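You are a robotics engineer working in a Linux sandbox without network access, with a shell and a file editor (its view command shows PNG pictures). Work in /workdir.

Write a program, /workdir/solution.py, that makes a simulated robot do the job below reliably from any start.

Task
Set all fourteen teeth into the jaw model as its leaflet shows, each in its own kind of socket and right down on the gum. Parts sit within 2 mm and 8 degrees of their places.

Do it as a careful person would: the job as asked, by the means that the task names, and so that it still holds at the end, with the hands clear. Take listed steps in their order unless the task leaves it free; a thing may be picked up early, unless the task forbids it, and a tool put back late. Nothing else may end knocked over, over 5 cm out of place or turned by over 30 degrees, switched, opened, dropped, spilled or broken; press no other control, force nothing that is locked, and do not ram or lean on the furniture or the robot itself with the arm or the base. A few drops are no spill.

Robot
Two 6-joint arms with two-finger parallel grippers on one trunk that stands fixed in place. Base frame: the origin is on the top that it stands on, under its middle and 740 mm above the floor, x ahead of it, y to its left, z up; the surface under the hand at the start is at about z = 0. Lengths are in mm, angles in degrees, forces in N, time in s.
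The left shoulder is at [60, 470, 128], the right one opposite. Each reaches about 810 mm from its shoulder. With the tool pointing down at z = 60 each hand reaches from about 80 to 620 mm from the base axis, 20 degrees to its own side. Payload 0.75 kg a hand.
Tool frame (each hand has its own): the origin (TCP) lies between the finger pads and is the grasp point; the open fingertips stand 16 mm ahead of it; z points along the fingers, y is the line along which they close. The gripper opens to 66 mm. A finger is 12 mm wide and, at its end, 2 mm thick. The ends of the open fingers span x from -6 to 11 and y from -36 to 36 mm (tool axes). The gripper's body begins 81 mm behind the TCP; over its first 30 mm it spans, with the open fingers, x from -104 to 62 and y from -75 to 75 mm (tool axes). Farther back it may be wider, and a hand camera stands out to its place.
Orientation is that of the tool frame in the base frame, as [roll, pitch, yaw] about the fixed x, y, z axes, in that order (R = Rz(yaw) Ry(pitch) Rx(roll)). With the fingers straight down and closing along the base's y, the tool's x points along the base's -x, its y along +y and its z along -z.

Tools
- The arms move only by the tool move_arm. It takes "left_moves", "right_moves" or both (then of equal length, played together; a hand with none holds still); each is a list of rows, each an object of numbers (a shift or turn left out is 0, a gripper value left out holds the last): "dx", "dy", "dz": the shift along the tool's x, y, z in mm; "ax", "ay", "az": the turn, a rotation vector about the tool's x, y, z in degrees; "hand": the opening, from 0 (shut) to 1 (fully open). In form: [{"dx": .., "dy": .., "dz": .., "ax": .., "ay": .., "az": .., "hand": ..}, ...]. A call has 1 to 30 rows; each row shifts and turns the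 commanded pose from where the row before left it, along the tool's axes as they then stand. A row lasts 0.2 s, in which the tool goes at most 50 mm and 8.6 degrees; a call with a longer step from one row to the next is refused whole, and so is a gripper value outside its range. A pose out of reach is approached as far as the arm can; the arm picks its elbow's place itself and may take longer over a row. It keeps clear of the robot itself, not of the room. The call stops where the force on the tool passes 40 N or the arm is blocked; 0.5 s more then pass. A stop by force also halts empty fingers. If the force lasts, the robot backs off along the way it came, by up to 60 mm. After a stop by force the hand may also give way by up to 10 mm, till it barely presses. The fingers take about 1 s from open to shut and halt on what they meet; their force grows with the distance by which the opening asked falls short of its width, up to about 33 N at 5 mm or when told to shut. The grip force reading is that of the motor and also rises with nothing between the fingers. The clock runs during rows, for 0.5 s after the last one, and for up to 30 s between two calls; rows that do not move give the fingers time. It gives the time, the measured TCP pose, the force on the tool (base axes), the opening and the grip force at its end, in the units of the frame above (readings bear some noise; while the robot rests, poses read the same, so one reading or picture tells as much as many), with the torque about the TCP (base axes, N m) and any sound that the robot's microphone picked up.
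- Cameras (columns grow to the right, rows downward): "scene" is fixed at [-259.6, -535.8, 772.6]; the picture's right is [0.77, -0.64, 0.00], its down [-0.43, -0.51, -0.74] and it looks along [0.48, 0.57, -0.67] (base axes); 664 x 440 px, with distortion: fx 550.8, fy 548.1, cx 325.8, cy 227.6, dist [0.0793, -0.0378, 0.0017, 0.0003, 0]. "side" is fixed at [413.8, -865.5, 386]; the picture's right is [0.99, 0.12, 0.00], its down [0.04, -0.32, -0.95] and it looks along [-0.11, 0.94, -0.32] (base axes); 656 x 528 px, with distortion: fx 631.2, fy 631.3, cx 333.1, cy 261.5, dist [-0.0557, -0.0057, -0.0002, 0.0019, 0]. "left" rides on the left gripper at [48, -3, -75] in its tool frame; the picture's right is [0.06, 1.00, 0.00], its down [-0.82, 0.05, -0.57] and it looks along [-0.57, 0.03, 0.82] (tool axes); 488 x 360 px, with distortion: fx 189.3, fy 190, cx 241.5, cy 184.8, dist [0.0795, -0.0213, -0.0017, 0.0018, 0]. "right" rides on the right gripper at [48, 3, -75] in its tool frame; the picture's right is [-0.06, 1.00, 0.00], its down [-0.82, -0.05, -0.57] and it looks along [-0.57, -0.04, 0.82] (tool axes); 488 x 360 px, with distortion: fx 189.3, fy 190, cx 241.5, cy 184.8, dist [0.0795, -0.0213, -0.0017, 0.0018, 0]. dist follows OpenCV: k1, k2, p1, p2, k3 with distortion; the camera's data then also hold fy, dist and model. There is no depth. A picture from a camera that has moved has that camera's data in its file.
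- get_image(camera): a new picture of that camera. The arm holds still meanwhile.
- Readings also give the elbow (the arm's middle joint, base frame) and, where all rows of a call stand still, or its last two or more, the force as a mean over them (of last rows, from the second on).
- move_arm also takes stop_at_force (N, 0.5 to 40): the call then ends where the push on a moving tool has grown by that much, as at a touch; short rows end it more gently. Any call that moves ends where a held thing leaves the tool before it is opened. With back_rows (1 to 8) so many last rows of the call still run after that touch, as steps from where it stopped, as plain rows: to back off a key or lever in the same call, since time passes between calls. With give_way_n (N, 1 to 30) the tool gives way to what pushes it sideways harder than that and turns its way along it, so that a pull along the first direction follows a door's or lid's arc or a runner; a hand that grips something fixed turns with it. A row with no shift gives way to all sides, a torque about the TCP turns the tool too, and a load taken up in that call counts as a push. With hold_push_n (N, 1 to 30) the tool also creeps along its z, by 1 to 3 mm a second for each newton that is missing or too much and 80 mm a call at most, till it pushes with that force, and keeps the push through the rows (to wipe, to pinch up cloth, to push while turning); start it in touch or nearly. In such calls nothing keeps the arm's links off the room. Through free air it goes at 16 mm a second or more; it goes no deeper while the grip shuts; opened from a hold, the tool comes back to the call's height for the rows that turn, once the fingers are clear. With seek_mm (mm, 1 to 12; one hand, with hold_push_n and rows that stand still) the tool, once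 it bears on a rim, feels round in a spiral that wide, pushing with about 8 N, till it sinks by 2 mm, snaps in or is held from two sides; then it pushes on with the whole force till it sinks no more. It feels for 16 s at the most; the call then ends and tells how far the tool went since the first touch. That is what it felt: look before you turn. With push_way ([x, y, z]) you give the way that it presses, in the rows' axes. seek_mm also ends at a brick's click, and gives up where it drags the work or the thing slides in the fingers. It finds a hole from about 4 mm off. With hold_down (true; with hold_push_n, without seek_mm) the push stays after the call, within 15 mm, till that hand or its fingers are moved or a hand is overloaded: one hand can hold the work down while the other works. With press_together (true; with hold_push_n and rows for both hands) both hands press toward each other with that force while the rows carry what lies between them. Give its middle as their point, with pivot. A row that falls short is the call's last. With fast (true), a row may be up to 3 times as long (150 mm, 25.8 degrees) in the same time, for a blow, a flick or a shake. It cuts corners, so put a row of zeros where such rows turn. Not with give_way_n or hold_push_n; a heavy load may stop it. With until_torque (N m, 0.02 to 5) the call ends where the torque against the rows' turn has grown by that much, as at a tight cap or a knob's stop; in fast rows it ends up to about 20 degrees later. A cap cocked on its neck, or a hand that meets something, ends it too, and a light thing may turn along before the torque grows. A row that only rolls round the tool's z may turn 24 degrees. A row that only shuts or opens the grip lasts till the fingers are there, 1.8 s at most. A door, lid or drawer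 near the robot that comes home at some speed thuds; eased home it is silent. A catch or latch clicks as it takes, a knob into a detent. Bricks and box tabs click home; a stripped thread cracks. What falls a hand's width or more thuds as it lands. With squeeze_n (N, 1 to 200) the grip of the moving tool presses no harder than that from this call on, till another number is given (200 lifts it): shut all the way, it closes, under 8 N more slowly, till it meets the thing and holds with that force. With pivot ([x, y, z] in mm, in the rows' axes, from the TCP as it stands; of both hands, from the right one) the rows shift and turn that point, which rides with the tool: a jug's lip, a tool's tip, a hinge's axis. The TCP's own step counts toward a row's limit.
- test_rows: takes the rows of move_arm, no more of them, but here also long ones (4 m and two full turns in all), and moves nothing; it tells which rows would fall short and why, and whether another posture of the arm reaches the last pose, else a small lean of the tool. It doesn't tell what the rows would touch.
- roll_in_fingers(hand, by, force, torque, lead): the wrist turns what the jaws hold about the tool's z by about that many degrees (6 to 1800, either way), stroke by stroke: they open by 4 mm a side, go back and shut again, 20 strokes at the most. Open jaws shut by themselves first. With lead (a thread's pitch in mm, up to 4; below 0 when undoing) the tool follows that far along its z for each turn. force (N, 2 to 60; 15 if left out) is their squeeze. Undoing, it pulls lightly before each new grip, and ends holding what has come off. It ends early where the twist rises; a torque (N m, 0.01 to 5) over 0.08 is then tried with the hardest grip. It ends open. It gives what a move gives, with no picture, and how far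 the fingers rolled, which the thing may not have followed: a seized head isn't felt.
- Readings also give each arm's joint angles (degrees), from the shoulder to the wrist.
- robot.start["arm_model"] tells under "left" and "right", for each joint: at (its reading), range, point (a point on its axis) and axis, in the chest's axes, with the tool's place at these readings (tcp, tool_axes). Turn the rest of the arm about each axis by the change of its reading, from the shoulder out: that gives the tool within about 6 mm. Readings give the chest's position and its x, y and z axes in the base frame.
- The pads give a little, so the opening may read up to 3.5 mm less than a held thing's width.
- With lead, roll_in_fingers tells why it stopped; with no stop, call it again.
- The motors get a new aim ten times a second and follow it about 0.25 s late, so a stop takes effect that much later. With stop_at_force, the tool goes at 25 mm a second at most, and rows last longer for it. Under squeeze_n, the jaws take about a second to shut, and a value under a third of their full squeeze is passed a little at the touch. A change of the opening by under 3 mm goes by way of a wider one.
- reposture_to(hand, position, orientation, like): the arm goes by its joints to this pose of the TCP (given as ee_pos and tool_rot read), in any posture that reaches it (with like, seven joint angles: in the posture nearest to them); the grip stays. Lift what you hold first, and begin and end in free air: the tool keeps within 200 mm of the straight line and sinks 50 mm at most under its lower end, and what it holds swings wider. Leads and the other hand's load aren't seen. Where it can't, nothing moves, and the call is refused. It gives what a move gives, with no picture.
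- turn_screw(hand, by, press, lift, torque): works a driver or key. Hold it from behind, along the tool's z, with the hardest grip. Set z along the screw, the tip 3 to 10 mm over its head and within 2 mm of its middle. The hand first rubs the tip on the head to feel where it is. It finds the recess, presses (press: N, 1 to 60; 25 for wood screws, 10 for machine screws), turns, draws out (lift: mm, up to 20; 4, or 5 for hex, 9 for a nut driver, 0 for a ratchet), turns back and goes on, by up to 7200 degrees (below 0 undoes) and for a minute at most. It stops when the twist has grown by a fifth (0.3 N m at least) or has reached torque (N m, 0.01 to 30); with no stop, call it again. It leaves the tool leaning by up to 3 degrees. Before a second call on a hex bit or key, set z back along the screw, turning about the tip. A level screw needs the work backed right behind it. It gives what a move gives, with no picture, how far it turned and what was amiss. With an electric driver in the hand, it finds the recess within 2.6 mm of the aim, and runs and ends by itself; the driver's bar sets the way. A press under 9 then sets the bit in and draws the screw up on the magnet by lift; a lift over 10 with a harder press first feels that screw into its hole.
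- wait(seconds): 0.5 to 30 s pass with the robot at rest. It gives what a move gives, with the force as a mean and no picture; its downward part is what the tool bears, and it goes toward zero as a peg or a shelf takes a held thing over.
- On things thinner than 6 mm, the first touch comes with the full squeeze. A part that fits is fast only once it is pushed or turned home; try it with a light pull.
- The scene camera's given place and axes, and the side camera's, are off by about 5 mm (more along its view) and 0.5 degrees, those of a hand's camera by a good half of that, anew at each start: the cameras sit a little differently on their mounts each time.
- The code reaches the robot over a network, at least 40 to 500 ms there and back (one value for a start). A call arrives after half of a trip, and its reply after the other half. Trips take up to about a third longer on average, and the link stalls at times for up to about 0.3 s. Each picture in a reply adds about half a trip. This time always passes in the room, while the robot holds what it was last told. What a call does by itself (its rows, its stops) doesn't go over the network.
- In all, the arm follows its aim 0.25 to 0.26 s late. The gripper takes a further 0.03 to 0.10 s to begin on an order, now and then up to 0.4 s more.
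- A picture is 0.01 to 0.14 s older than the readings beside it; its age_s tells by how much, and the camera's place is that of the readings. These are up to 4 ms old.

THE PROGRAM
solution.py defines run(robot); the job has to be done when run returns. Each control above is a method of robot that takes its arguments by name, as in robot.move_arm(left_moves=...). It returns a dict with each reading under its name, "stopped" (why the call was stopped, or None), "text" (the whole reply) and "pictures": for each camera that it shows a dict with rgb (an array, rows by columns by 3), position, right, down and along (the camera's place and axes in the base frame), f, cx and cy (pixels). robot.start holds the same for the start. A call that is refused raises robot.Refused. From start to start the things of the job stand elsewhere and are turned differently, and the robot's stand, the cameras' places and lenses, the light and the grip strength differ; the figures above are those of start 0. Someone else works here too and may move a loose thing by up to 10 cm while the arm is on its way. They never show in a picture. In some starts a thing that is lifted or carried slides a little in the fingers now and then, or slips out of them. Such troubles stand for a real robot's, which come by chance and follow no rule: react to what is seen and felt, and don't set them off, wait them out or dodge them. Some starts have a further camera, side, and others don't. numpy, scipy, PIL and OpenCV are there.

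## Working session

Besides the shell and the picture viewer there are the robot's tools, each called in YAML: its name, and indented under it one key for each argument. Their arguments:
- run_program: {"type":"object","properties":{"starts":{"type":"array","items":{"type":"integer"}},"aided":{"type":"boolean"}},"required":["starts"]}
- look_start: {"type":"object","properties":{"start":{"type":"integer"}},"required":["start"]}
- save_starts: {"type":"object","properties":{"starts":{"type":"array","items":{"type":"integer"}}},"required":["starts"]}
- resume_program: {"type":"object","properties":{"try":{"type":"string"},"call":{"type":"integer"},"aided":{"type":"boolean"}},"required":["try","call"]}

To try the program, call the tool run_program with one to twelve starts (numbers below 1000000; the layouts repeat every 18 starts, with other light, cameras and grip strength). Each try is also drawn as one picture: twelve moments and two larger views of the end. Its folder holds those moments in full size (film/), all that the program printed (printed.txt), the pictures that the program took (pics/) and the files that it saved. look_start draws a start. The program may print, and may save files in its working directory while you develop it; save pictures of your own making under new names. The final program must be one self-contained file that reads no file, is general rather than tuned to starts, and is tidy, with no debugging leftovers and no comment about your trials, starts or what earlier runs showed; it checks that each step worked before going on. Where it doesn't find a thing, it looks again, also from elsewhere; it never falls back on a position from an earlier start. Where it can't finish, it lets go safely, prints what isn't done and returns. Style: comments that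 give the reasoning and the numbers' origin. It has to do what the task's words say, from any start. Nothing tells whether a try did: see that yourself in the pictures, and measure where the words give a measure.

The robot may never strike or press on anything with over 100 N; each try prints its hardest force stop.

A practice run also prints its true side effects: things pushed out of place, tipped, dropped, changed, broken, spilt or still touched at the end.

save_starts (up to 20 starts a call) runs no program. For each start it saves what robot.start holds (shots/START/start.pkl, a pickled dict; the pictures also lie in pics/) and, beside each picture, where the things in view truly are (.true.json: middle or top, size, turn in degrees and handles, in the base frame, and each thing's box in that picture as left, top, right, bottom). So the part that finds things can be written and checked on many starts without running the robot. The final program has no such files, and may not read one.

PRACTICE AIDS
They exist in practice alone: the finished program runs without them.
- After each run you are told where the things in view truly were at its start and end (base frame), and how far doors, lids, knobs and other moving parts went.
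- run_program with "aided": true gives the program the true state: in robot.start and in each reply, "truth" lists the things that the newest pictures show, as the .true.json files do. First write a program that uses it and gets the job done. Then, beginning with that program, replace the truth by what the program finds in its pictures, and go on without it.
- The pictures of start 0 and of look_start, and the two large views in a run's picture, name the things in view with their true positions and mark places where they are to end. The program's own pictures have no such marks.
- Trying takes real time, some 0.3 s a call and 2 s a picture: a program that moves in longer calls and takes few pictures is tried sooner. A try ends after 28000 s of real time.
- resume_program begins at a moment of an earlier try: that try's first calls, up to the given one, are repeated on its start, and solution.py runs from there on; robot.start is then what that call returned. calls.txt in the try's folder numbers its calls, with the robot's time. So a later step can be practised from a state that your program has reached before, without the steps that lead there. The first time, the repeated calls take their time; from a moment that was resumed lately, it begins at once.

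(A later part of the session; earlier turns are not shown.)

```bash
cd /workdir && cat src/b_picture.py src/c_shapes.py
```

```text
# ---------------------------------------------------------------- pictures

def stated_camera(data):
    axes = np.array([data["right"], data["down"], data["along"]]).T
    camera = pose(data["position"])
    camera[:3, :3] = Rotation.from_matrix(axes).as_matrix()
    return camera


class Picture:
    """An image, its camera's pose and a mask of the pixels that nothing hides."""

    def __init__(self, data, camera, gains):
        self.rgb = (data["rgb"] * gains).astype(np.float32)
        self.camera = camera
        self.focal = np.array([data["f"], data["fy"]])
        self.centre = np.array([data["cx"], data["cy"]])
        self.distortion = np.array(data["dist"], float)
        self.unmask()

    def unmask(self):
        self.clear = np.zeros(self.rgb.shape[:2], np.uint8)
        self.clear[3:-3, 3:-3] = 1

    def copy(self):
        """The same picture with a mask of its own."""
        twin = copy.copy(self)
        twin.clear = self.clear.copy()
        return twin

    @property
    def eye(self):
        return self.camera[:3, 3]

    def project(self, points):
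        """Pixels of points in the base frame (OpenCV's lens model)."""
        local = (points - self.eye) @ self.camera[:3, :3]
        depth = np.maximum(local[..., 2], 1.0)
        x, y = local[..., 0] / depth, local[..., 1] / depth
        k1, k2, p1, p2 = self.distortion[:4]
        # The polynomial folds back outside the picture, so it is held there.
        r2 = np.minimum(x * x + y * y, 3.0)
        radial = 1 + k1 * r2 + k2 * r2 * r2
        xc, yc = np.clip(x, -2, 2), np.clip(y, -2, 2)
        bent = np.stack([x * radial + 2 * p1 * xc * yc + p2 * (r2 + 2 * xc * xc),
                         y * radial + 2 * p2 * xc * yc + p1 * (r2 + 2 * yc * yc)], -1)
        return bent * self.focal + self.centre

    def at_height(self, pixels, height):
        """Where the rays of these pixels meet a level plane."""
        matrix = np.eye(3)
        matrix[[0, 1], [0, 1]], matrix[:2, 2] = self.focal, self.centre
        flat = cv2.undistortPoints(np.array(pixels, float).reshape(-1, 1, 2),
                                   matrix, self.distortion)[:, 0]
        rays = np.c_[flat, np.ones(len(flat))] @ self.camera[:3, :3].T
        return self.eye + rays * ((height - self.eye[2]) / np.minimum(rays[:, 2:], -1e-3))

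    def shows(self, pixels):
        column = np.clip(pixels[..., 0].round(), 0, self.clear.shape[1] - 1).astype(int)
        row = np.clip(pixels[..., 1].round(), 0, self.clear.shape[0] - 1).astype(int)
        return self.clear[row, column] > 0

    def hide(self, points, margin=3):
        """Mask out the convex thing with these corner points."""
        pixels = np.clip(self.project(points), -3000, 3000).round().astype(np.int32)
        hull = cv2.convexHull(pixels)
        cv2.fillConvexPoly(self.clear, hull, 0)
        cv2.polylines(self.clear, [hull], True, 0, 2 * margin + 1)


def sample(image, pixels):
    """Interpolated values at a two-dimensional array of pixels."""
    pixels = pixels.astype(np.float32)
    return cv2.remap(image, pixels[..., 0], pixels[..., 1], cv2.INTER_LINEAR,
                     borderMode=cv2.BORDER_REPLICATE)


def normals_along(picture, frame, points, tangents, outward):
    """Unit normals, in the picture, of edges that run along the tangents."""
    pixels = picture.project(carry(frame, points))
    along = picture.project(carry(frame, points + 0.1 * tangents)) - pixels
    out = picture.project(carry(frame, points + 0.1 * outward)) - pixels
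    normals = unit(along[:, ::-1] * [1, -1])
    return normals * np.sign(np.sum(normals * out, 1, keepdims=True))


def find_edges(picture, pixels, normals, contrast, reach):
    """How far along each normal the best edge lies, and how strong it is.

    contrast turns colour steps (points x places x RGB) into strengths."""
    steps = np.arange(-reach - 1.5, reach + 1.51, 0.5)
    line = pixels[:, None] + steps[:, None] * normals[:, None]
    aside = (normals[:, ::-1] * [1, -1])[:, None]
    profile = sum(sample(picture.rgb, line + k * aside) for k in (-1, 0, 1)) / 3
    strength = contrast((profile[:, 3:-1] + profile[:, 4:]
                         - profile[:, 1:-3] - profile[:, :-4]) / 2)
    steps = steps[2:-2]
    # Of two like edges the nearer one is taken; a parabola gives the fraction.
    best = np.argmax(strength * np.exp(-0.5 * (steps / reach) ** 2), 1).clip(1, len(steps) - 2)
    rows = np.arange(len(pixels))
    before, peak, after = (strength[rows, best + k] for k in (-1, 0, 1))
    fraction = 0.5 * (before - after) / np.minimum(before - 2 * peak + after, -1e-6)
    return steps[best] + 0.5 * fraction.clip(-1, 1), np.maximum(peak, 0)


class Fit:
    """The pose of a shape whose outline has been laid over a picture's edges.

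    spread is how far the guess may be off (one sigma): along and about the
    axes of the pivot frame. reaches are the search widths in pixels, round by
    round. share tells which part of the outline ended on an edge, count how
    many points that is, and doubt the spread that is left."""

    PIXEL_NOISE = 0.5    # twice the scatter of one point, as neighbours err alike

    def __init__(self, picture, shape, guess, spread, reaches, pivot=None):
        pivot = pose(guess[:3, 3]) if pivot is None else pivot
        local = inverse(pivot) @ guess
        prior = np.diag(1 / np.square(np.array(spread, float)))
        change, information = np.zeros(6), prior
        self.pose, self.share, self.count = guess, 0.0, 0
        for reach in reaches:
            points, normals, contrast = shape.outline(picture, self.pose)
            if len(points) < 8:
                break
            pixels = picture.project(carry(self.pose, points))
            found, strength = find_edges(picture, pixels, normals, contrast, reach)

            def gap(trial):
                moved = carry(pivot @ pose(trial[:3], trial[3:]) @ local, points)
                return found - np.sum((picture.project(moved) - pixels) * normals, 1)

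            slopes = np.array([found - gap(change + 0.01 * e) for e in np.eye(6)]).T / 0.01
            trust = np.clip(strength / shape.CLEAR_EDGE, 0, 1) ** 2
            noise = max(self.PIXEL_NOISE, reach / 4)
            rest = found
            for _ in range(3):      # reweighted least squares with Cauchy weights
                weights = trust / (noise ** 2 + rest ** 2)
                information = slopes.T @ (slopes * weights[:, None]) + prior
                change = change + np.linalg.solve(
                    information, slopes.T @ (weights * rest) - prior @ change)
                rest = gap(change)
            self.pose = pivot @ pose(change[:3], change[3:]) @ local
            hits = np.clip(2 * strength / shape.CLEAR_EDGE, 0, 1) * np.exp(-0.5 * (rest / 0.8) ** 2)
            self.share, self.count = hits.mean(), hits.sum()
        self.change = change
        self.doubt = np.sqrt(np.diag(np.linalg.inv(information)))


# ------------------------------------------------------------------ shapes
# All measures below were taken from close pictures of the parts themselves.

class Fingers:
    """The two finger wedges in the tool frame, at one opening."""

    CLEAR_EDGE = 20
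    TIP = 16.0          # the fingertips stand this far ahead of the TCP
    MIDDLE = 2.5        # and their middle this far toward the camera
    # One finger, y counted from its gripping face: the edges that the camera
    # sees (far inner edge, end, near outer edge) and the knuckle behind them.
    EDGES = np.array([[[-1.5, 0.1, 16], [-18.1, 4.7, -30]],
                      [[8.4, 0.1, 16], [-1.5, 0.1, 16]],
                      [[8.4, 1.8, 16], [13.6, 13.2, -10]]])
    WEDGE = np.array([[-1.5, 0, 16], [8.4, 0, 16], [8.4, 2, 16], [13.6, 13.2, -10],
                      [-18, 4.7, -30], [21, 29, -45], [-27, 5, -55], [27, 5, -55]])
    KNUCKLE = np.array([[31, 4, -50], [31, 25, -50], [31, 60, -50], [-27, 5, -55],
                        [10, 60, -75], [10, 5, -75]])

    def __init__(self, opening):
        self.opening = opening

    def both(self, points):
        one = points + [0, self.opening / 2, 0]
        return one, one * [1, -1, 1]

    def outline(self, picture, tool):
        parts = [np.linspace(0.08, 0.9, 14), [0.3, 0.5, 0.7], np.linspace(0.1, 0.9, 14)]
        points = np.vstack([a + np.outer(f, b - a) for (a, b), f in zip(self.EDGES, parts)])
        tangents = np.vstack([[b - a] * len(f) for (a, b), f in zip(self.EDGES, parts)])
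        outward = points - [2.5, 6, -5]
        mirror = np.array([1, -1, 1])
        points = np.vstack(self.both(points))
        normals = normals_along(picture, tool, points, unit(np.vstack([tangents, tangents * mirror])),
                                unit(np.vstack([outward, outward * mirror])))
        return points, normals, lambda step: step.mean(2)      # black on anything

    def hide_in(self, picture, tool):
        for part in self.both(self.WEDGE) + self.both(self.KNUCKLE):
            picture.hide(carry(tool, part))


class ToothShape:
    """A kind of tooth: origin under the root, z up, x along the row of teeth.

    The root is a box. The crown is a stack of rounded rectangles
    (superellipses), and a half turn about z leaves the tooth as it was."""

    CLEAR_EDGE = 14
    sunk = -1       # the outline below this height is left out
    KNOTS = [0, 0.12, 0.28, 0.45, 0.62, 0.78, 0.9, 1]     # parts of the crown's height

    def __init__(self, name, root, height, along, across, squareness, grip_height, tint, rests):
        self.name, self.root, self.height = name, np.array(root), height
        self.tint, self.rests = np.array(tint), rests
        levels = np.interp(np.arange(15) / 2, np.arange(8), self.KNOTS)
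        angles = np.radians(np.arange(4.5, 360, 9))
        ring = np.c_[np.cos(angles), np.sin(angles)]
        ring /= np.sum(np.abs(ring) ** squareness, 1, keepdims=True) ** (1 / squareness)
        widths = PchipInterpolator(self.KNOTS, np.c_[along, across])(levels)
        self.crown = np.vstack([np.c_[ring * w, np.full(len(ring), z)] for w, z in
                                zip(widths, root[2] + levels * (height - root[2]))])
        self.box = grid([-root[0], root[0]], [-root[1], root[1]], [0, root[2]])
        self.points = np.vstack([self.crown, self.box])
        self.belly = np.array([0, 0, grip_height])
        self.solid = np.vstack([self.crown.reshape(15, -1, 3)[::2, ::2].reshape(-1, 3), self.box])

    def in_gum(self):
        """The same shape without the part that a socket hides."""
        shape = copy.copy(self)
        shape.sunk = JAW.DEPTH + 3
        return shape

    def resting(self, yaw, tilt, side):
        """The tooth on the table with its belly over the origin, tipped toward its x or y."""
        frame = on_table(0, 0, yaw) @ pose(turn=(0, tilt, 0)) @ on_table(0, 0, side) @ pose(-self.belly)
        return shifted(frame, (0, 0, -carry(frame, self.solid)[:, 2].min()))

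    def width(self, held):
        """The tooth's width between the fingers, given its pose in the tool frame."""
        return np.ptp(carry(held, self.points)[:, 1])

    def outline(self, picture, frame):
        """The hulls of crown and root, each without what the other one covers."""
        hulls = []
        for points in (self.crown, self.box):
            pixels = picture.project(carry(frame, points)).clip(-500, 1000)
            order = cv2.convexHull(pixels.astype(np.float32), returnPoints=False)[:, 0]
            sides = np.roll(pixels[order], -1, 0) - pixels[order]
            hulls.append((points[order], pixels[order], sides, unit(sides[:, ::-1] * [1, -1])))
        all_points, all_normals = [], []
        for (points, pixels, sides, normals), other in zip(hulls, hulls[::-1]):
            ends = np.r_[0, np.cumsum(np.linalg.norm(sides, axis=1))]
            places = np.interp(np.arange(0.7, ends[-1], 1.5), ends, np.arange(len(ends)))
            side, part = places.astype(int), (places % 1)[:, None]
            spots = pixels[side] + part * sides[side]
            outside = np.sum((spots[:, None] - other[1]) * other[3], 2).max(1) > 1.2
            spatial = points[side] + part * (np.roll(points, -1, 0) - points)[side]
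            keep = outside & picture.shows(spots) & (spatial[:, 2] >= self.sunk)
            all_points.append(spatial[keep])
            all_normals.append(normals[side][keep])
        return np.vstack(all_points), np.vstack(all_normals), self.contrast

    @staticmethod
    def contrast(step):
        """Any change of colour counts, hue more than brightness: shadows have no hue."""
        mixed = step @ np.array([[1 / 3, 2, 0.75], [1 / 3, -2, 0.75], [1 / 3, 0, -1.5]], np.float32)
        return np.linalg.norm(mixed, axis=-1)


# root: half sizes and height; along, across: half widths of the crown at KNOTS;
# grip_height: the crown's belly, where its sides are parallel;
# tint: log(red / green) and log(blue / green), less those of the table;
# rests: the tilts at which it can lie, and whether tipped toward its x (0) or y (90).
MOLAR = ToothShape("molar", (10.75, 7.7, 15.5), 37.8,
                   (12.8, 14.2, 15.1, 15.2, 15.3, 14.9, 12.9, 10.5),
                   (11.6, 13.3, 14.6, 14.7, 14.6, 13.7, 11.8, 9.5), 3.2, 26, (-0.21, -0.24),
                   ((72, 90), (79, 0), (90, 90), (90, 0), (180, 0)))
PREMOLAR = ToothShape("premolar", (5.65, 8.15, 17.0), 40.0,
                      (8.7, 9.5, 9.85, 10.1, 10.05, 9.1, 5.7, 1.7),
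                      (10.9, 11.5, 11.6, 11.7, 11.4, 10.0, 8.1, 6.7), 2.37, 26, (-0.2, 0.11),
                      ((80, 0), (86, 90)))
CANINE = ToothShape("canine", (5.05, 7.0, 17.0), 47.0,
                    (8.1, 8.8, 9.25, 9.7, 9.4, 6.5, 4.0, 1.6),
                    (9.8, 10.4, 10.4, 9.5, 7.2, 4.8, 3.0, 1.5), 2.32, 25, (0.12, -0.73),
                    ((82, 0), (88, 90)))
INCISOR = ToothShape("incisor", (3.6, 5.7, 16.2), 43.3,
                     (6.0, 6.9, 7.25, 7.6, 7.9, 8.15, 8.15, 7.6),
                     (7.8, 8.5, 8.5, 8.15, 5.9, 4.0, 2.5, 1.25), 2.9, 25, (0.025, -0.12),
                     ((85, 0), (91, 90)))
KINDS = (MOLAR, PREMOLAR, CANINE, INCISOR)      # the leaflet's steps 2 to 5


class JawShape:
    """The jaw model: origin on the table under its middle, y toward the molars."""

    CLEAR_EDGE = 20
    TOP, PLATE = 37.0, 16.3     # heights of the gum and of the black plate under it
    DEPTH = 16.0                # by which a tooth sinks until its crown is on the gum
    filled = ()                 # numbers of the sockets that hold a tooth
    CORNERS = np.array([(side * x, y, 16.3) for x, y in ((104, 88), (104, -24), (44, -92))
                        for side in (1, -1)])     # of the plate
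    # The sockets of one side from front to back, as the leaflet fills them:
    # kind, x, y and the direction of the row there.
    SOCKETS = ((INCISOR, 8.84, -65.02, 10.7), (INCISOR, 25.46, -58.81, 29.7),
               (CANINE, 40.72, -46.86, 45.4), (PREMOLAR, 53.83, -29.99, 58.1),
               (PREMOLAR, 63.68, -10.51, 68.0), (MOLAR, 71.61, 15.11, 77.5),
               (MOLAR, 75.85, 46.69, 87.7))
    # At each socket and at the gum's end: the way from the front, and the
    # gum's half width toward the tongue and toward the cheek.
    WAY = (9.0, 27.9, 48.5, 71.2, 94.4, 121.3, 153.3, 173.9)
    INNER = (13.98, 14.71, 15.51, 16.75, 18.01, 19.15, 19.16, 18.58)
    OUTER = (13.74, 14.44, 15.30, 16.47, 17.76, 18.85, 18.82, 19.90)
    END, END_TURN, FILLET, FLARE = 20.6, 4.6, 2.6, 1.95

    def __init__(self):
        self.sockets = [(kind, on_table(side * x, y, side * yaw, self.TOP))
                        for kind, x, y, yaw in self.SOCKETS for side in (1, -1)]
        # Rims: three points on each side of a socket, half-way down its chamfer.
        rims = []
        for kind, socket in self.sockets:
            for axis, sign, part in itertools.product((0, 1), (1, -1), (-0.5, 0, 0.5)):
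                out, along = sign * np.eye(3)[axis], np.eye(3)[1 - axis]
                point = (out + part * along) * (kind.root + 0.1) - [0, 0, 0.5]
                rims.append([carry(socket, point), socket[:3, :3] @ along, socket[:3, :3] @ out])
        self.rims = np.array(rims)
        # Walls: cuts across the gum, from its rounded top edge down to the plate.
        last = self.sockets[-2][1] @ on_table(0, 0, self.END_TURN)
        row = np.array([s[1:3] for s in self.SOCKETS] + [carry(last, (self.END, 0, 0))[:2]])
        way = np.r_[-np.array(self.WAY[::-1]), self.WAY]
        curve = CubicSpline(way, np.c_[np.vstack([row[::-1] * [-1, 1], row]), 0 * way])
        stations = np.linspace(-170, 170, 111)
        self.ridge, tangents = curve(stations) + [0, 0, self.TOP], unit(curve(stations, 1))
        bend = np.radians([90, 67, 45, 22, 0])
        wider = np.r_[self.FILLET * (np.cos(bend) - 1), self.FLARE]
        lower = np.outer(np.r_[self.FILLET * (1 - np.sin(bend)), self.TOP - self.PLATE], [0, 0, 1])
        cuts, axes = [], []
        for sign, widths in ((-1, self.INNER), (1, self.OUTER)):
            half = CubicSpline(way, widths[::-1] + widths)(stations)
            for centre, along, width in zip(self.ridge, tangents, half):
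                out = sign * np.array([along[1], -along[0], 0])
                cuts.append(centre + np.outer(width + wider, out) - lower)
                axes.append([along, out])
        for mirror, across in itertools.product(([1, 1, 1], [-1, 1, 1]), np.linspace(-12, 12, 7)):
            corner = carry(last, (self.END, across, 0))
            cuts.append((corner - lower * (np.arange(6) == 5)[:, None]) * mirror)
            axes.append([last[:3, 1] * mirror, last[:3, 0] * mirror])
        self.cuts, self.cut_axes = np.array(cuts), np.array(axes)
        self.solid = np.vstack([self.ridge, self.cuts[:, 2], self.cuts[::2, 4] - [0, 0, 8]])

    def holding(self, filled):
        shape = copy.copy(self)
        shape.filled = filled
        return shape

    def seat(self, frame, number):
        """The pose of a tooth that is right down in this socket."""
        return frame @ self.sockets[number][1] @ pose((0, 0, -self.DEPTH))

    def hide_teeth(self, picture, frame, numbers):
        for number in numbers:
            picture.hide(carry(self.seat(frame, number), self.sockets[number][0].solid[:-8]), 2)

    def outline(self, picture, frame):
        """The gum's silhouette (pink against the rest) and the sockets' dark rims."""
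        picture = picture.copy()
        self.hide_teeth(picture, frame, self.filled)
        tangents, outward = self.cut_axes[:, 0], self.cut_axes[:, 1]
        normals = normals_along(picture, frame, self.cuts[:, 2], tangents, outward)
        outermost = np.sum(picture.project(carry(frame, self.cuts)) * normals[:, None], 2).argmax(1)
        points = np.vstack([self.cuts[np.arange(len(self.cuts)), outermost], self.rims[:, 0]])
        normals = normals_along(picture, frame, points, np.vstack([tangents, self.rims[:, 1]]),
                                np.vstack([outward, self.rims[:, 2]]))
        colours = np.array([[-1, 1, 0]] * len(self.cuts) + [[0.6, 0, 0]] * len(self.rims))
        keep = picture.shows(picture.project(carry(frame, points)))
        return points[keep], normals[keep], lambda step: np.sum(step * colours[keep, None], 2)


JAW = JawShape()
```

```bash
cd /workdir && cat src/d_find.py src/e_arm.py
```

```text
# ----------------------------------------------------------- finding things

def best_placement(views, height, inside, outside, centre, span, yaws, cell=2.0):
    """Slide and turn a flat pattern over a level plane; returns score and pose.

    A view is a picture with an image that is high where it looks like the
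    thing. The pattern's inside points should find that, its outside points not."""
    radius = int(np.linalg.norm(np.vstack([inside, outside])[:, :2], axis=1).max() / cell) + 1
    size = radius + int(span / cell)
    axis = np.arange(-size, size + 1) * cell
    plane = grid(axis + centre[0], axis + centre[1], [height]).reshape(len(axis), -1, 3)
    total, weight = 0, 1e-3
    for picture, evidence in views:
        pixels = picture.project(plane)
        steepness = unit(picture.eye - plane)[..., 2] ** 4 * picture.shows(pixels)
        total, weight = total + steepness * sample(evidence.astype(np.float32), pixels), weight + steepness
    plan = (total / weight).astype(np.float32)
    best = (-np.inf, None)
    for yaw in yaws:
        kernel = np.zeros((2 * radius + 1, 2 * radius + 1), np.float32)
        for points, sign in ((inside, 1), (outside, -1)):
            cells = (carry(on_table(0, 0, yaw), points)[:, :2] / cell).round().astype(int) + radius
            np.add.at(kernel, tuple(cells.T), sign / len(points))
        scores = cv2.matchTemplate(plan, kernel, cv2.TM_CCORR)
        i, j = np.unravel_index(scores.argmax(), scores.shape)
        if scores[i, j] > best[0]:
            best = (scores[i, j], on_table(centre[0] + axis[i + radius], centre[1] + axis[j + radius], yaw))
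    return best


def yaw_of(frame):
    return np.degrees(np.arctan2(frame[1, 0], frame[0, 0]))


def pinkness(picture):
    """1 on the gum: red well over green, without the lack of blue of yellow things."""
    red, green, blue = picture.rgb.transpose(2, 0, 1)
    share = (red - green - np.maximum(green - blue, 0)) / (red + green + 20)
    return np.clip((share - 0.06) / 0.08, 0, 1)


def search_jaw(picture, centre, span, yaws):
    sides = JAW.cuts[:2 * len(JAW.ridge), 0]
    outward = JAW.cut_axes[:, 1]
    return best_placement([(picture, pinkness(picture) - 0.3)], JAW.TOP, sides - 2 * outward[:len(sides)],
                          JAW.cuts[:, 4] + 11 * outward, centre, span, yaws)


def find_jaw(picture, guess, span, turn, filled=()):
    """The jaw's fit, sought so far round a guess, or None if it is not there.

    The arch looks much the same after a small turn, so the fit sets out from several."""
    _, rough = search_jaw(picture, guess[:2, 3], span, yaw_of(guess) + np.arange(-turn, turn + 1, 3))
    fits = [Fit(picture, JAW.holding(filled), start, (8, 8, 8, 4, 4, 4), (14, 14, 10, 8, 5, 3, 2, 2),
                pivot=shifted(start, (0, 0, JAW.TOP)))
            for start in (rough @ on_table(0, 0, yaw) for yaw in (0, -6, 6, -12, 12))]
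    best = max(fits, key=lambda fit: fit.share)
    return best if best.share > 0.7 and best.count > 60 else None


def find_seated(picture, jaw, number, filled):
    """How far the tooth in a socket stands above its seat.

    Returns infinity if the socket is seen to be empty, NaN if something else
    than an upright tooth seems to be there, and None if it is hidden."""
    def distance(socket):
        return np.linalg.norm(JAW.seat(jaw, socket)[:3, 3] - picture.eye)

    picture, seat = picture.copy(), JAW.seat(jaw, number)
    JAW.hide_teeth(picture, jaw, [n for n in filled if n != number and distance(n) < distance(number) + 3])
    mouth = picture.project(carry(seat, grid([-2, 0, 2], [-4, 0, 4], [JAW.DEPTH + 1])))
    if picture.shows(mouth).all() and sample(pinkness(picture), mouth[None]).mean() > 0.9:
        return np.inf
    shape = JAW.sockets[number][0].in_gum()
    if len(shape.outline(picture, seat)[0]) < 25:
        return None
    for height in (0, 4, 8, 12, 16):
        fit = Fit(picture, shape, shifted(seat, (0, 0, height)), (0.4, 0.4, 2, 0.6, 0.6, 1), (3, 2, 2))
        if fit.share > (0.85 if height else 0.75) and fit.count > 18:
            return offset(seat, fit.pose)[2]
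    return np.nan


def table_colour(picture):
    """The table is what most of the picture shows, apart from the gum."""
    height, width = picture.clear.shape
    pixels = grid(np.arange(0, width, 6), np.arange(0, height, 6)).astype(int)
    colours = cv2.blur(picture.rgb, (3, 3))[pixels[:, 1], pixels[:, 0]] + 8
    table = (picture.shows(pixels) & (colours[:, 0] < 1.22 * colours[:, 1])
             & np.all(np.abs(picture.at_height(pixels, 0)[:, :2] - [260, 0]) < [230, 420], 1))
    return np.median(log_colours(colours[table] if table.sum() > 50 else colours), 0)


def log_colours(rgb):
    """log(red / green), log(blue / green) and log(green)."""
    logs = np.log(rgb)
    return (logs - logs[..., 1:2] * np.float32([1, 0, 1]))[..., [0, 2, 1]]


def grey_gains(picture):
    """The factors for red, green and blue that make the table grey."""
    red, blue, _ = table_colour(picture)
    return np.exp([-red, 0, -blue])


def tints(picture):
    """Log colours less the table's, which takes out the light. Adding 8 tames the noise of dark pixels."""
    return log_colours(cv2.GaussianBlur(picture.rgb, (0, 0), 0.8) + 8) - table_colour(picture)


def find_leaflet(pictures):
    """The middle of its foot: a white margin with the grey table in front."""
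    along = np.linspace(-Room.LEAFLET, Room.LEAFLET, 60)
    ends = grid([5, 10], [-Room.LEAFLET - 15, Room.LEAFLET + 15], [0])
    views = [(p, np.clip(tints(p) @ [0, -2, 1], -0.1, 0.4)) for p in pictures]
    return best_placement(views, 0, grid([3, 6, 9], along, [0]),
                          np.vstack([grid([-3, -9], along, [0]), ends]), (500, 0), 220, np.arange(-24, 25, 2), 3)[1]


def find_racks(pictures, jaw):
    """Two racks, by their seven dark holes: their grey is much like the table's."""
    def holes_in(picture):
        brightness = tints(picture)[..., 2]
        return np.clip(cv2.morphologyEx(brightness, cv2.MORPH_BLACKHAT, np.ones((31, 31))), 0, 0.5)

    holes = np.vstack([grid([-75, -25, 25, 75], [25], [0]), grid([-75, -25, 25], [-25], [0])])
    inside = (holes[:, None] + grid([-3, 0, 3], [-2, 2], [0])).reshape(-1, 3)
    outside = (holes[:, None] + grid([-18, 18], [-18, 0, 18], [0])).reshape(-1, 3)
    views = [(picture.copy(), holes_in(picture)) for picture in pictures]
    racks, taken = [], carry(jaw, np.vstack([JAW.CORNERS, JAW.ridge]))
    for _ in range(2):
        for picture, _ in views:
            picture.hide(taken)
        _, rack = best_placement(views, Room.RACK[2], inside, outside, (300, 0), 380, np.arange(0, 360, 4), 3)
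        racks.append(rack)
        taken = carry(rack, grid([-1, 1], [-1, 1], [1]) * Room.RACK)
    return racks


class Tooth:
    """A loose tooth, or one reading of how it rests.

    wobble is how far its tilt may be off, oddity how unusual it is to rest
    so, and quality (0 to 1) how well the pose fitted the picture from eye."""

    def __init__(self, kind, frame, wobble=0.5, oddity=0):
        self.kind, self.pose, self.wobble, self.oddity = kind, frame, wobble, oddity
        self.quality, self.eye = 0.7, self.place + [0, 0, 150]
        self.rivals = []        # the next best readings of the same picture
        self.failures = 0       # attempts to pick it up

    def fitted(self, picture, spread, turn, reaches, shift=(0, 0, 0)):
        """This reading, adjusted to a picture in which it may be off by so much."""
        fit = Fit(picture, self.kind, shifted(self.pose, shift), (spread, spread, 1.5, self.wobble, self.wobble, turn),
                  reaches, pivot=pose(self.place + shift))
        tooth = copy.copy(self)
        tooth.pose, tooth.eye = fit.pose, picture.eye
        tooth.quality = fit.share * min(1, 0.5 + fit.count / 40)
        return tooth

    @property
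    def place(self):
        return carry(self.pose, self.kind.belly)

    @property
    def top(self):
        return carry(self.pose, self.kind.solid)[:, 2].max()

    @property
    def bottom(self):
        return carry(self.pose, self.kind.solid)[:, 2].min()

    @property
    def upright(self):
        return self.pose[2, 2] > np.cos(np.radians(3))

    @property
    def plainly_upright(self):
        return self.upright and self.quality > 0.88

    @property
    def trust(self):
        """A near view counts for more than a far one."""
        return self.quality - np.linalg.norm(self.eye - self.place) / 2000

    def apart(self, other):
        return np.linalg.norm(self.place - other.place)

    def may_be(self, other):
        """Whether two sightings can be of one tooth: each is least sure along its ray."""
        def off_ray(seen, place):
            return np.linalg.norm(np.cross(unit(seen.place - seen.eye), place - seen.eye))

        return (self.kind is other.kind and self.apart(other) < 40
                and min(off_ray(self, other.place), off_ray(other, self.place)) < 15)

    def agrees_with(self, other):
        turns = [np.linalg.norm(offset(self.pose, other.pose @ on_table(0, 0, yaw))[3:]) for yaw in (0, 180)]
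        return min(turns) < 18 and self.apart(other) < 9


def colour_masks(picture):
    """For each kind, the pixels of its hue that have at least half its tint."""
    values = tints(picture)
    masks = {}
    for kind in KINDS:
        hue = unit(kind.tint)
        along, aside = values[..., :2] @ hue, values[..., :2] @ [hue[1], -hue[0]]
        strength = along / np.linalg.norm(kind.tint)
        if kind is INCISOR:
            # Ivory is pale, and paler where it is bright; a canine's blurred rim looks like it.
            strength += values[..., 2] + 0.1
            strength[cv2.dilate(masks[CANINE], np.ones((7, 7))) > 0] = 0
        masks[kind] = ((strength > 0.45) & (np.abs(aside) < 0.04 + 0.25 * along)).astype(np.uint8)
    return {kind: cv2.morphologyEx(mask * picture.clear, cv2.MORPH_OPEN, np.ones((3, 3)))
            for kind, mask in masks.items()}


def silhouette(picture, kind, frame, corner, size):
    """The tooth's shape in a cut-out of the picture."""
    pixels = ((picture.project(carry(frame, kind.solid)) - corner).clip(-500, 1000) * 8).astype(np.int32)
    canvas = np.zeros(size, np.uint8)
    for part in (pixels[:-8], pixels[-8:]):
        cv2.fillConvexPoly(canvas, cv2.convexHull(part), 1, shift=3)
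    return canvas


def ways_to_rest(kind):
    """Upright; lying; leaning on something or propped up, which leaves the tilt open."""
    def turned(step, tilt, side, wobble, oddity):
        return [Tooth(kind, kind.resting(yaw, tilt, side), wobble, oddity)
                for yaw in range(0, 360 if tilt % 180 else 180, step)]

    return (turned(20, 0, 0, 0.5, 0),
            [tooth for tilt, side in kind.rests for tooth in turned(20, tilt, side, 1, 1 + tilt // 180)],
            turned(20, 0, 0, 7, 2),
            [tooth for tilt, side in grid([25, 55, 80, 110], [0, 90]) for tooth in turned(30, tilt, side, 9, 3)])


RESTING = {kind: ways_to_rest(kind) for kind in KINDS}


def identify(picture, kind, blob, room):
    """The pose that best explains a patch of a tooth's colour.

    Every way to rest, on every surface there, is first judged by its overlap
    with the patch; the most promising ones are then fitted to the edges."""
    left, top, width, height = cv2.boundingRect(blob)
    corner = np.maximum(np.array([left, top]) - 15, 0)
    window = np.s_[corner[1]:top + height + 15, corner[0]:left + width + 15]
    patch, clear = blob[window], picture.clear[window]
    centre = np.argwhere(patch).mean(0)[::-1] + corner
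    ray = picture.at_height(centre, 0)[0] - picture.eye
    levels = [level for level in room.LEVELS if level in room.levels_near(picture.at_height(centre, level + 15)[0])]

    def overlap(tooth):
        shape = silhouette(picture, kind, tooth.pose, corner, patch.shape) & clear
        return np.count_nonzero(shape & patch) / np.count_nonzero(shape | patch)

    def on_ray(tooth, level):
        middle = carry(tooth.pose, kind.belly - [0, 0, 3])
        there = picture.eye + ray * (level + middle[2] - picture.eye[2]) / ray[2]
        return Tooth(kind, shifted(tooth.pose, there - middle), tooth.wobble, tooth.oddity + (level > 0))

    found = []
    for ways, count in zip(RESTING[kind], (4, 12, 2, 7)):
        guesses = sorted((on_ray(way, level) for way in ways for level in levels), key=overlap, reverse=True)
        for guess in guesses[:count]:
            if overlap(guess) > 0.35:
                tooth = guess.fitted(picture, 5, 10, (5, 4, 3, 2, 2))
                # In doubt the plainer explanation wins, and from afar there is more doubt.
                tooth.quality = (tooth.quality + overlap(tooth)) / 2 - tooth.oddity * np.linalg.norm(ray) / 6000
                found.append(tooth)
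        if any(tooth.quality > 0.92 for tooth in found):
            break
    found.sort(key=lambda tooth: -tooth.quality)
    if found:
        found[0].rivals = found[1:8]
    return found[0] if found else None


def best_reading(readings, pictures):
    """The reading of a tooth that fits all pictures best, its score and its lead over unlike ones."""
    scored = []
    for reading in readings:
        fits = [reading.fitted(picture, 2.5, 4, (5, 4, 3, 2, 2)) for picture in pictures]
        scored.append((np.mean([fit.quality for fit in fits]) - 0.025 * reading.oddity,
                       max(fits, key=lambda fit: fit.quality)))
    score, best = max(scored, key=lambda entry: entry[0])
    return best, score, score - max((other for other, tooth in scored if not best.agrees_with(tooth)), default=0)


def find_teeth(picture, room, near=None, span=1000):
    """The loose teeth in a picture, or those within span of a point."""
    room.hide_leaflet(picture)
    room.hide_seated(picture)
    teeth = []
    for kind, mask in colour_masks(picture).items():
        count, labels, stats, centres = cv2.connectedComponentsWithStats(mask)
        for label in range(1, count):
            place = picture.at_height(centres[label], 20)[0]
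            ray = picture.eye - place
            # A tooth shows 200 to 1100 square mm; pixels off the lens's axis cover less.
            depth = -ray @ picture.camera[:3, 2]
            area = stats[label, cv2.CC_STAT_AREA] * (depth / picture.focal[0]) ** 2 * depth / np.linalg.norm(ray)
            if (60 < area < 2500 and unit(ray)[2] > 0.5 and room.on_table(place)
                    and (near is None or np.linalg.norm((place - near)[:2]) < span)):
                teeth.append(identify(picture, kind, (labels == label).astype(np.uint8), room))
    return [tooth for tooth in teeth if tooth and tooth.quality > 0.6]


# -------------------------------------------------------------------- arms

def read_pose(reply, side):
    tool = pose(reply[side + "_ee_pos"])
    tool[:3, :3] = Rotation.from_euler("xyz", reply[side + "_tool_rot"], degrees=True).as_matrix()
    return tool


class Arm:
    """One arm, steered in joint angles.

    Three sets of angles are kept apart: aim (what the motors were told), read
    (what they report) and joints (read plus the calibrated zero errors)."""

    # Friction makes a joint rest short of its aim; on turning back, the aim has
    # to cross this much dead band before the joint follows (measured in free air).
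    SLACK = np.array([0.2, 1.1, 0.8, 0.3, 0.45, 0.4])
    ROW_MM, ROW_DEGREES = 40, 8      # a little under the limits of one row

    def __init__(self, robot, side):
        self.robot, self.side = robot, side
        self.take_readings(robot.start)
        self.aim = self.read.copy()
        self.heading = np.zeros(6)      # the way each joint was last driven
        self.bias = np.zeros(6)         # the middle of its dead band: aim minus read
        self.zero = np.zeros(6)
        self.gains = np.ones(3)         # of its camera's red, green and blue
        self.stated_mount = inverse(self.tool) @ stated_camera(robot.start["pictures"][side])
        self.mount = self.stated_mount      # until it is measured

    def take_readings(self, reply):
        self.reply = reply
        self.read = solve_joints(self.side, read_pose(reply, self.side))
        self.opening = reply[self.side + "_width"]
        self.force = np.array(reply[self.side + "_force"])

    @property
    def joints(self):
        return self.read + self.zero

    @property
    def tool(self):
        return forward(self.side, self.joints)

    def rows_between(self, start, end, row_mm):
        count = 1
        while True:
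            poses = [forward(self.side, q) for q in np.linspace(start, end, count + 1)]
            steps = np.array([offset(a, b) for a, b in zip(poses, poses[1:])])
            excess = max(np.linalg.norm(steps[:, :3], axis=1).max() / row_mm,
                         np.linalg.norm(steps[:, 3:], axis=1).max() / self.ROW_DEGREES)
            if excess <= 1:
                return [dict(zip(("dx", "dy", "dz", "ax", "ay", "az"), map(float, s))) for s in steps]
            count = int(np.ceil(count * excess))

    def play(self, rows, **options):
        for first in range(0, len(rows), 30):
            try:
                reply = self.robot.move_arm(**{self.side + "_moves": rows[first:first + 30]}, **options)
            except self.robot.Refused as refusal:
                self.aim = self.read.copy()
                raise Trouble(f"a move was refused: {refusal}") from refusal
            self.take_readings(reply)
            if reply["stopped"] or any("out of reach" in key for key in reply):
                self.aim, self.heading = self.read.copy(), np.zeros(6)
                raise Trouble(f"the {self.side} arm stopped: {reply['stopped'] or 'out of reach'}")

    def send(self, aims, row_mm=ROW_MM, **options):
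        rows = [row for a, b in zip([self.aim] + aims, aims) for row in self.rows_between(a, b, row_mm)]
        self.aim = aims[-1]
        self.play(rows, **options)

    def aims_for(self, waypoints):
        """Aims that lead each joint through the waypoints by its friction."""
        aims, here = [], self.joints
        for there in waypoints:
            heading = np.where(np.abs(there - here) > 0.02, np.sign(there - here), self.heading)
            lead = self.bias + heading * self.SLACK / 2 - self.zero
            if np.any(heading != self.heading):
                aims.append(here + lead)
            aims.append(there + lead)
            here, self.heading = there, heading
        return aims

    def follow(self, waypoints, row_mm=ROW_MM, learn=0.5):
        """Go through these joint angles; in free air, learn from where it ends."""
        moved = np.abs(waypoints[-1] - self.joints) + np.ptp(waypoints, axis=0) > 0.25
        self.send(self.aims_for(waypoints), row_mm)
        self.bias += learn * moved * np.clip(waypoints[-1] - self.joints, -1, 1)

    def slopes(self, joints, point):
        """How far a point of the tool moves for a degree of each joint."""
        here = carry(forward(self.side, joints), point)
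        return np.array([carry(forward(self.side, joints + 0.01 * e), point) - here
                         for e in np.eye(6)]).T / 0.01

    def stroke(self, tool, point, rise):
        """Waypoints on which a point of the tool comes straight down to its place.

        Small steps end at random within a joint's stick and slip, but a joint
        that slides in steadily stops within about 0.15 degrees. So every joint
        gets a run-up, and elbow and wrist cancel what that adds sideways."""
        goal = solve_joints(self.side, tool)
        run = goal - solve_joints(self.side, shifted(tool, (0, 0, rise)))
        run[0], run[1], run[5] = 0.3, max(run[1], 0.05 * rise), 0.8
        slopes = self.slopes(goal, point)
        run[2:5] += np.linalg.lstsq(slopes[:, 2:5], [0, 0, -rise] - slopes @ run, rcond=0.05)[0]
        return [goal - part * run for part in (1, 0.75, 0.5, 0.3, 0.12, 0)]

    def rehearse(self, tool, point, rise, enough, learn=0.5):
        """Strokes that end in free air and teach the arm its friction there, until one ends near enough."""
        for _ in range(3):
            self.follow(self.stroke(tool, point, rise), learn=learn)
            if np.linalg.norm((carry(self.tool, point) - carry(tool, point))[:2]) < enough:
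                return

    def push(self, waypoints, point, by):
        """Follow the waypoints and then bear down with a point of the tool.

        If all joints took part, the blocked ones would stick and the others
        drag it aside. So the shoulder pushes, and the wrist keeps it in line."""
        aims = self.aims_for(waypoints)
        last = aims[-1] if aims else self.aim
        step, pushing = np.zeros(6), [1, 3, 4]
        step[pushing] = np.linalg.solve(self.slopes(last + self.zero, point)[:, pushing], [0, 0, -by])
        self.send(aims + [last + step * part for part in (1 / 3, 2 / 3, 1)])

    def straight_up(self, heights):
        return [solve_joints(self.side, shifted(self.tool, (0, 0, height))) for height in heights]

    def grip(self, opening, **options):
        self.play([{"hand": float(np.clip(opening / 66, 0, 1))}], **options)

    def look(self):
        """A picture with the fingers masked out.

        The arm can still be settling when a call ends. The picture would then be
        older than its pose, and its own reading differs from the last one."""
        for _ in range(3):
            data = self.robot.get_image(camera=self.side)["pictures"][self.side]
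            drift = offset(forward(self.side, self.read) @ self.stated_mount, stated_camera(data))
            if np.linalg.norm(drift[3:]) < 0.6:
                break
            log(' settling', drift)  #dbg
            self.take_readings(self.robot.wait(seconds=0.5))
        picture = Picture(data, self.tool @ self.mount, self.gains)
        Fingers(self.opening).hide_in(picture, self.tool)
        return picture
```

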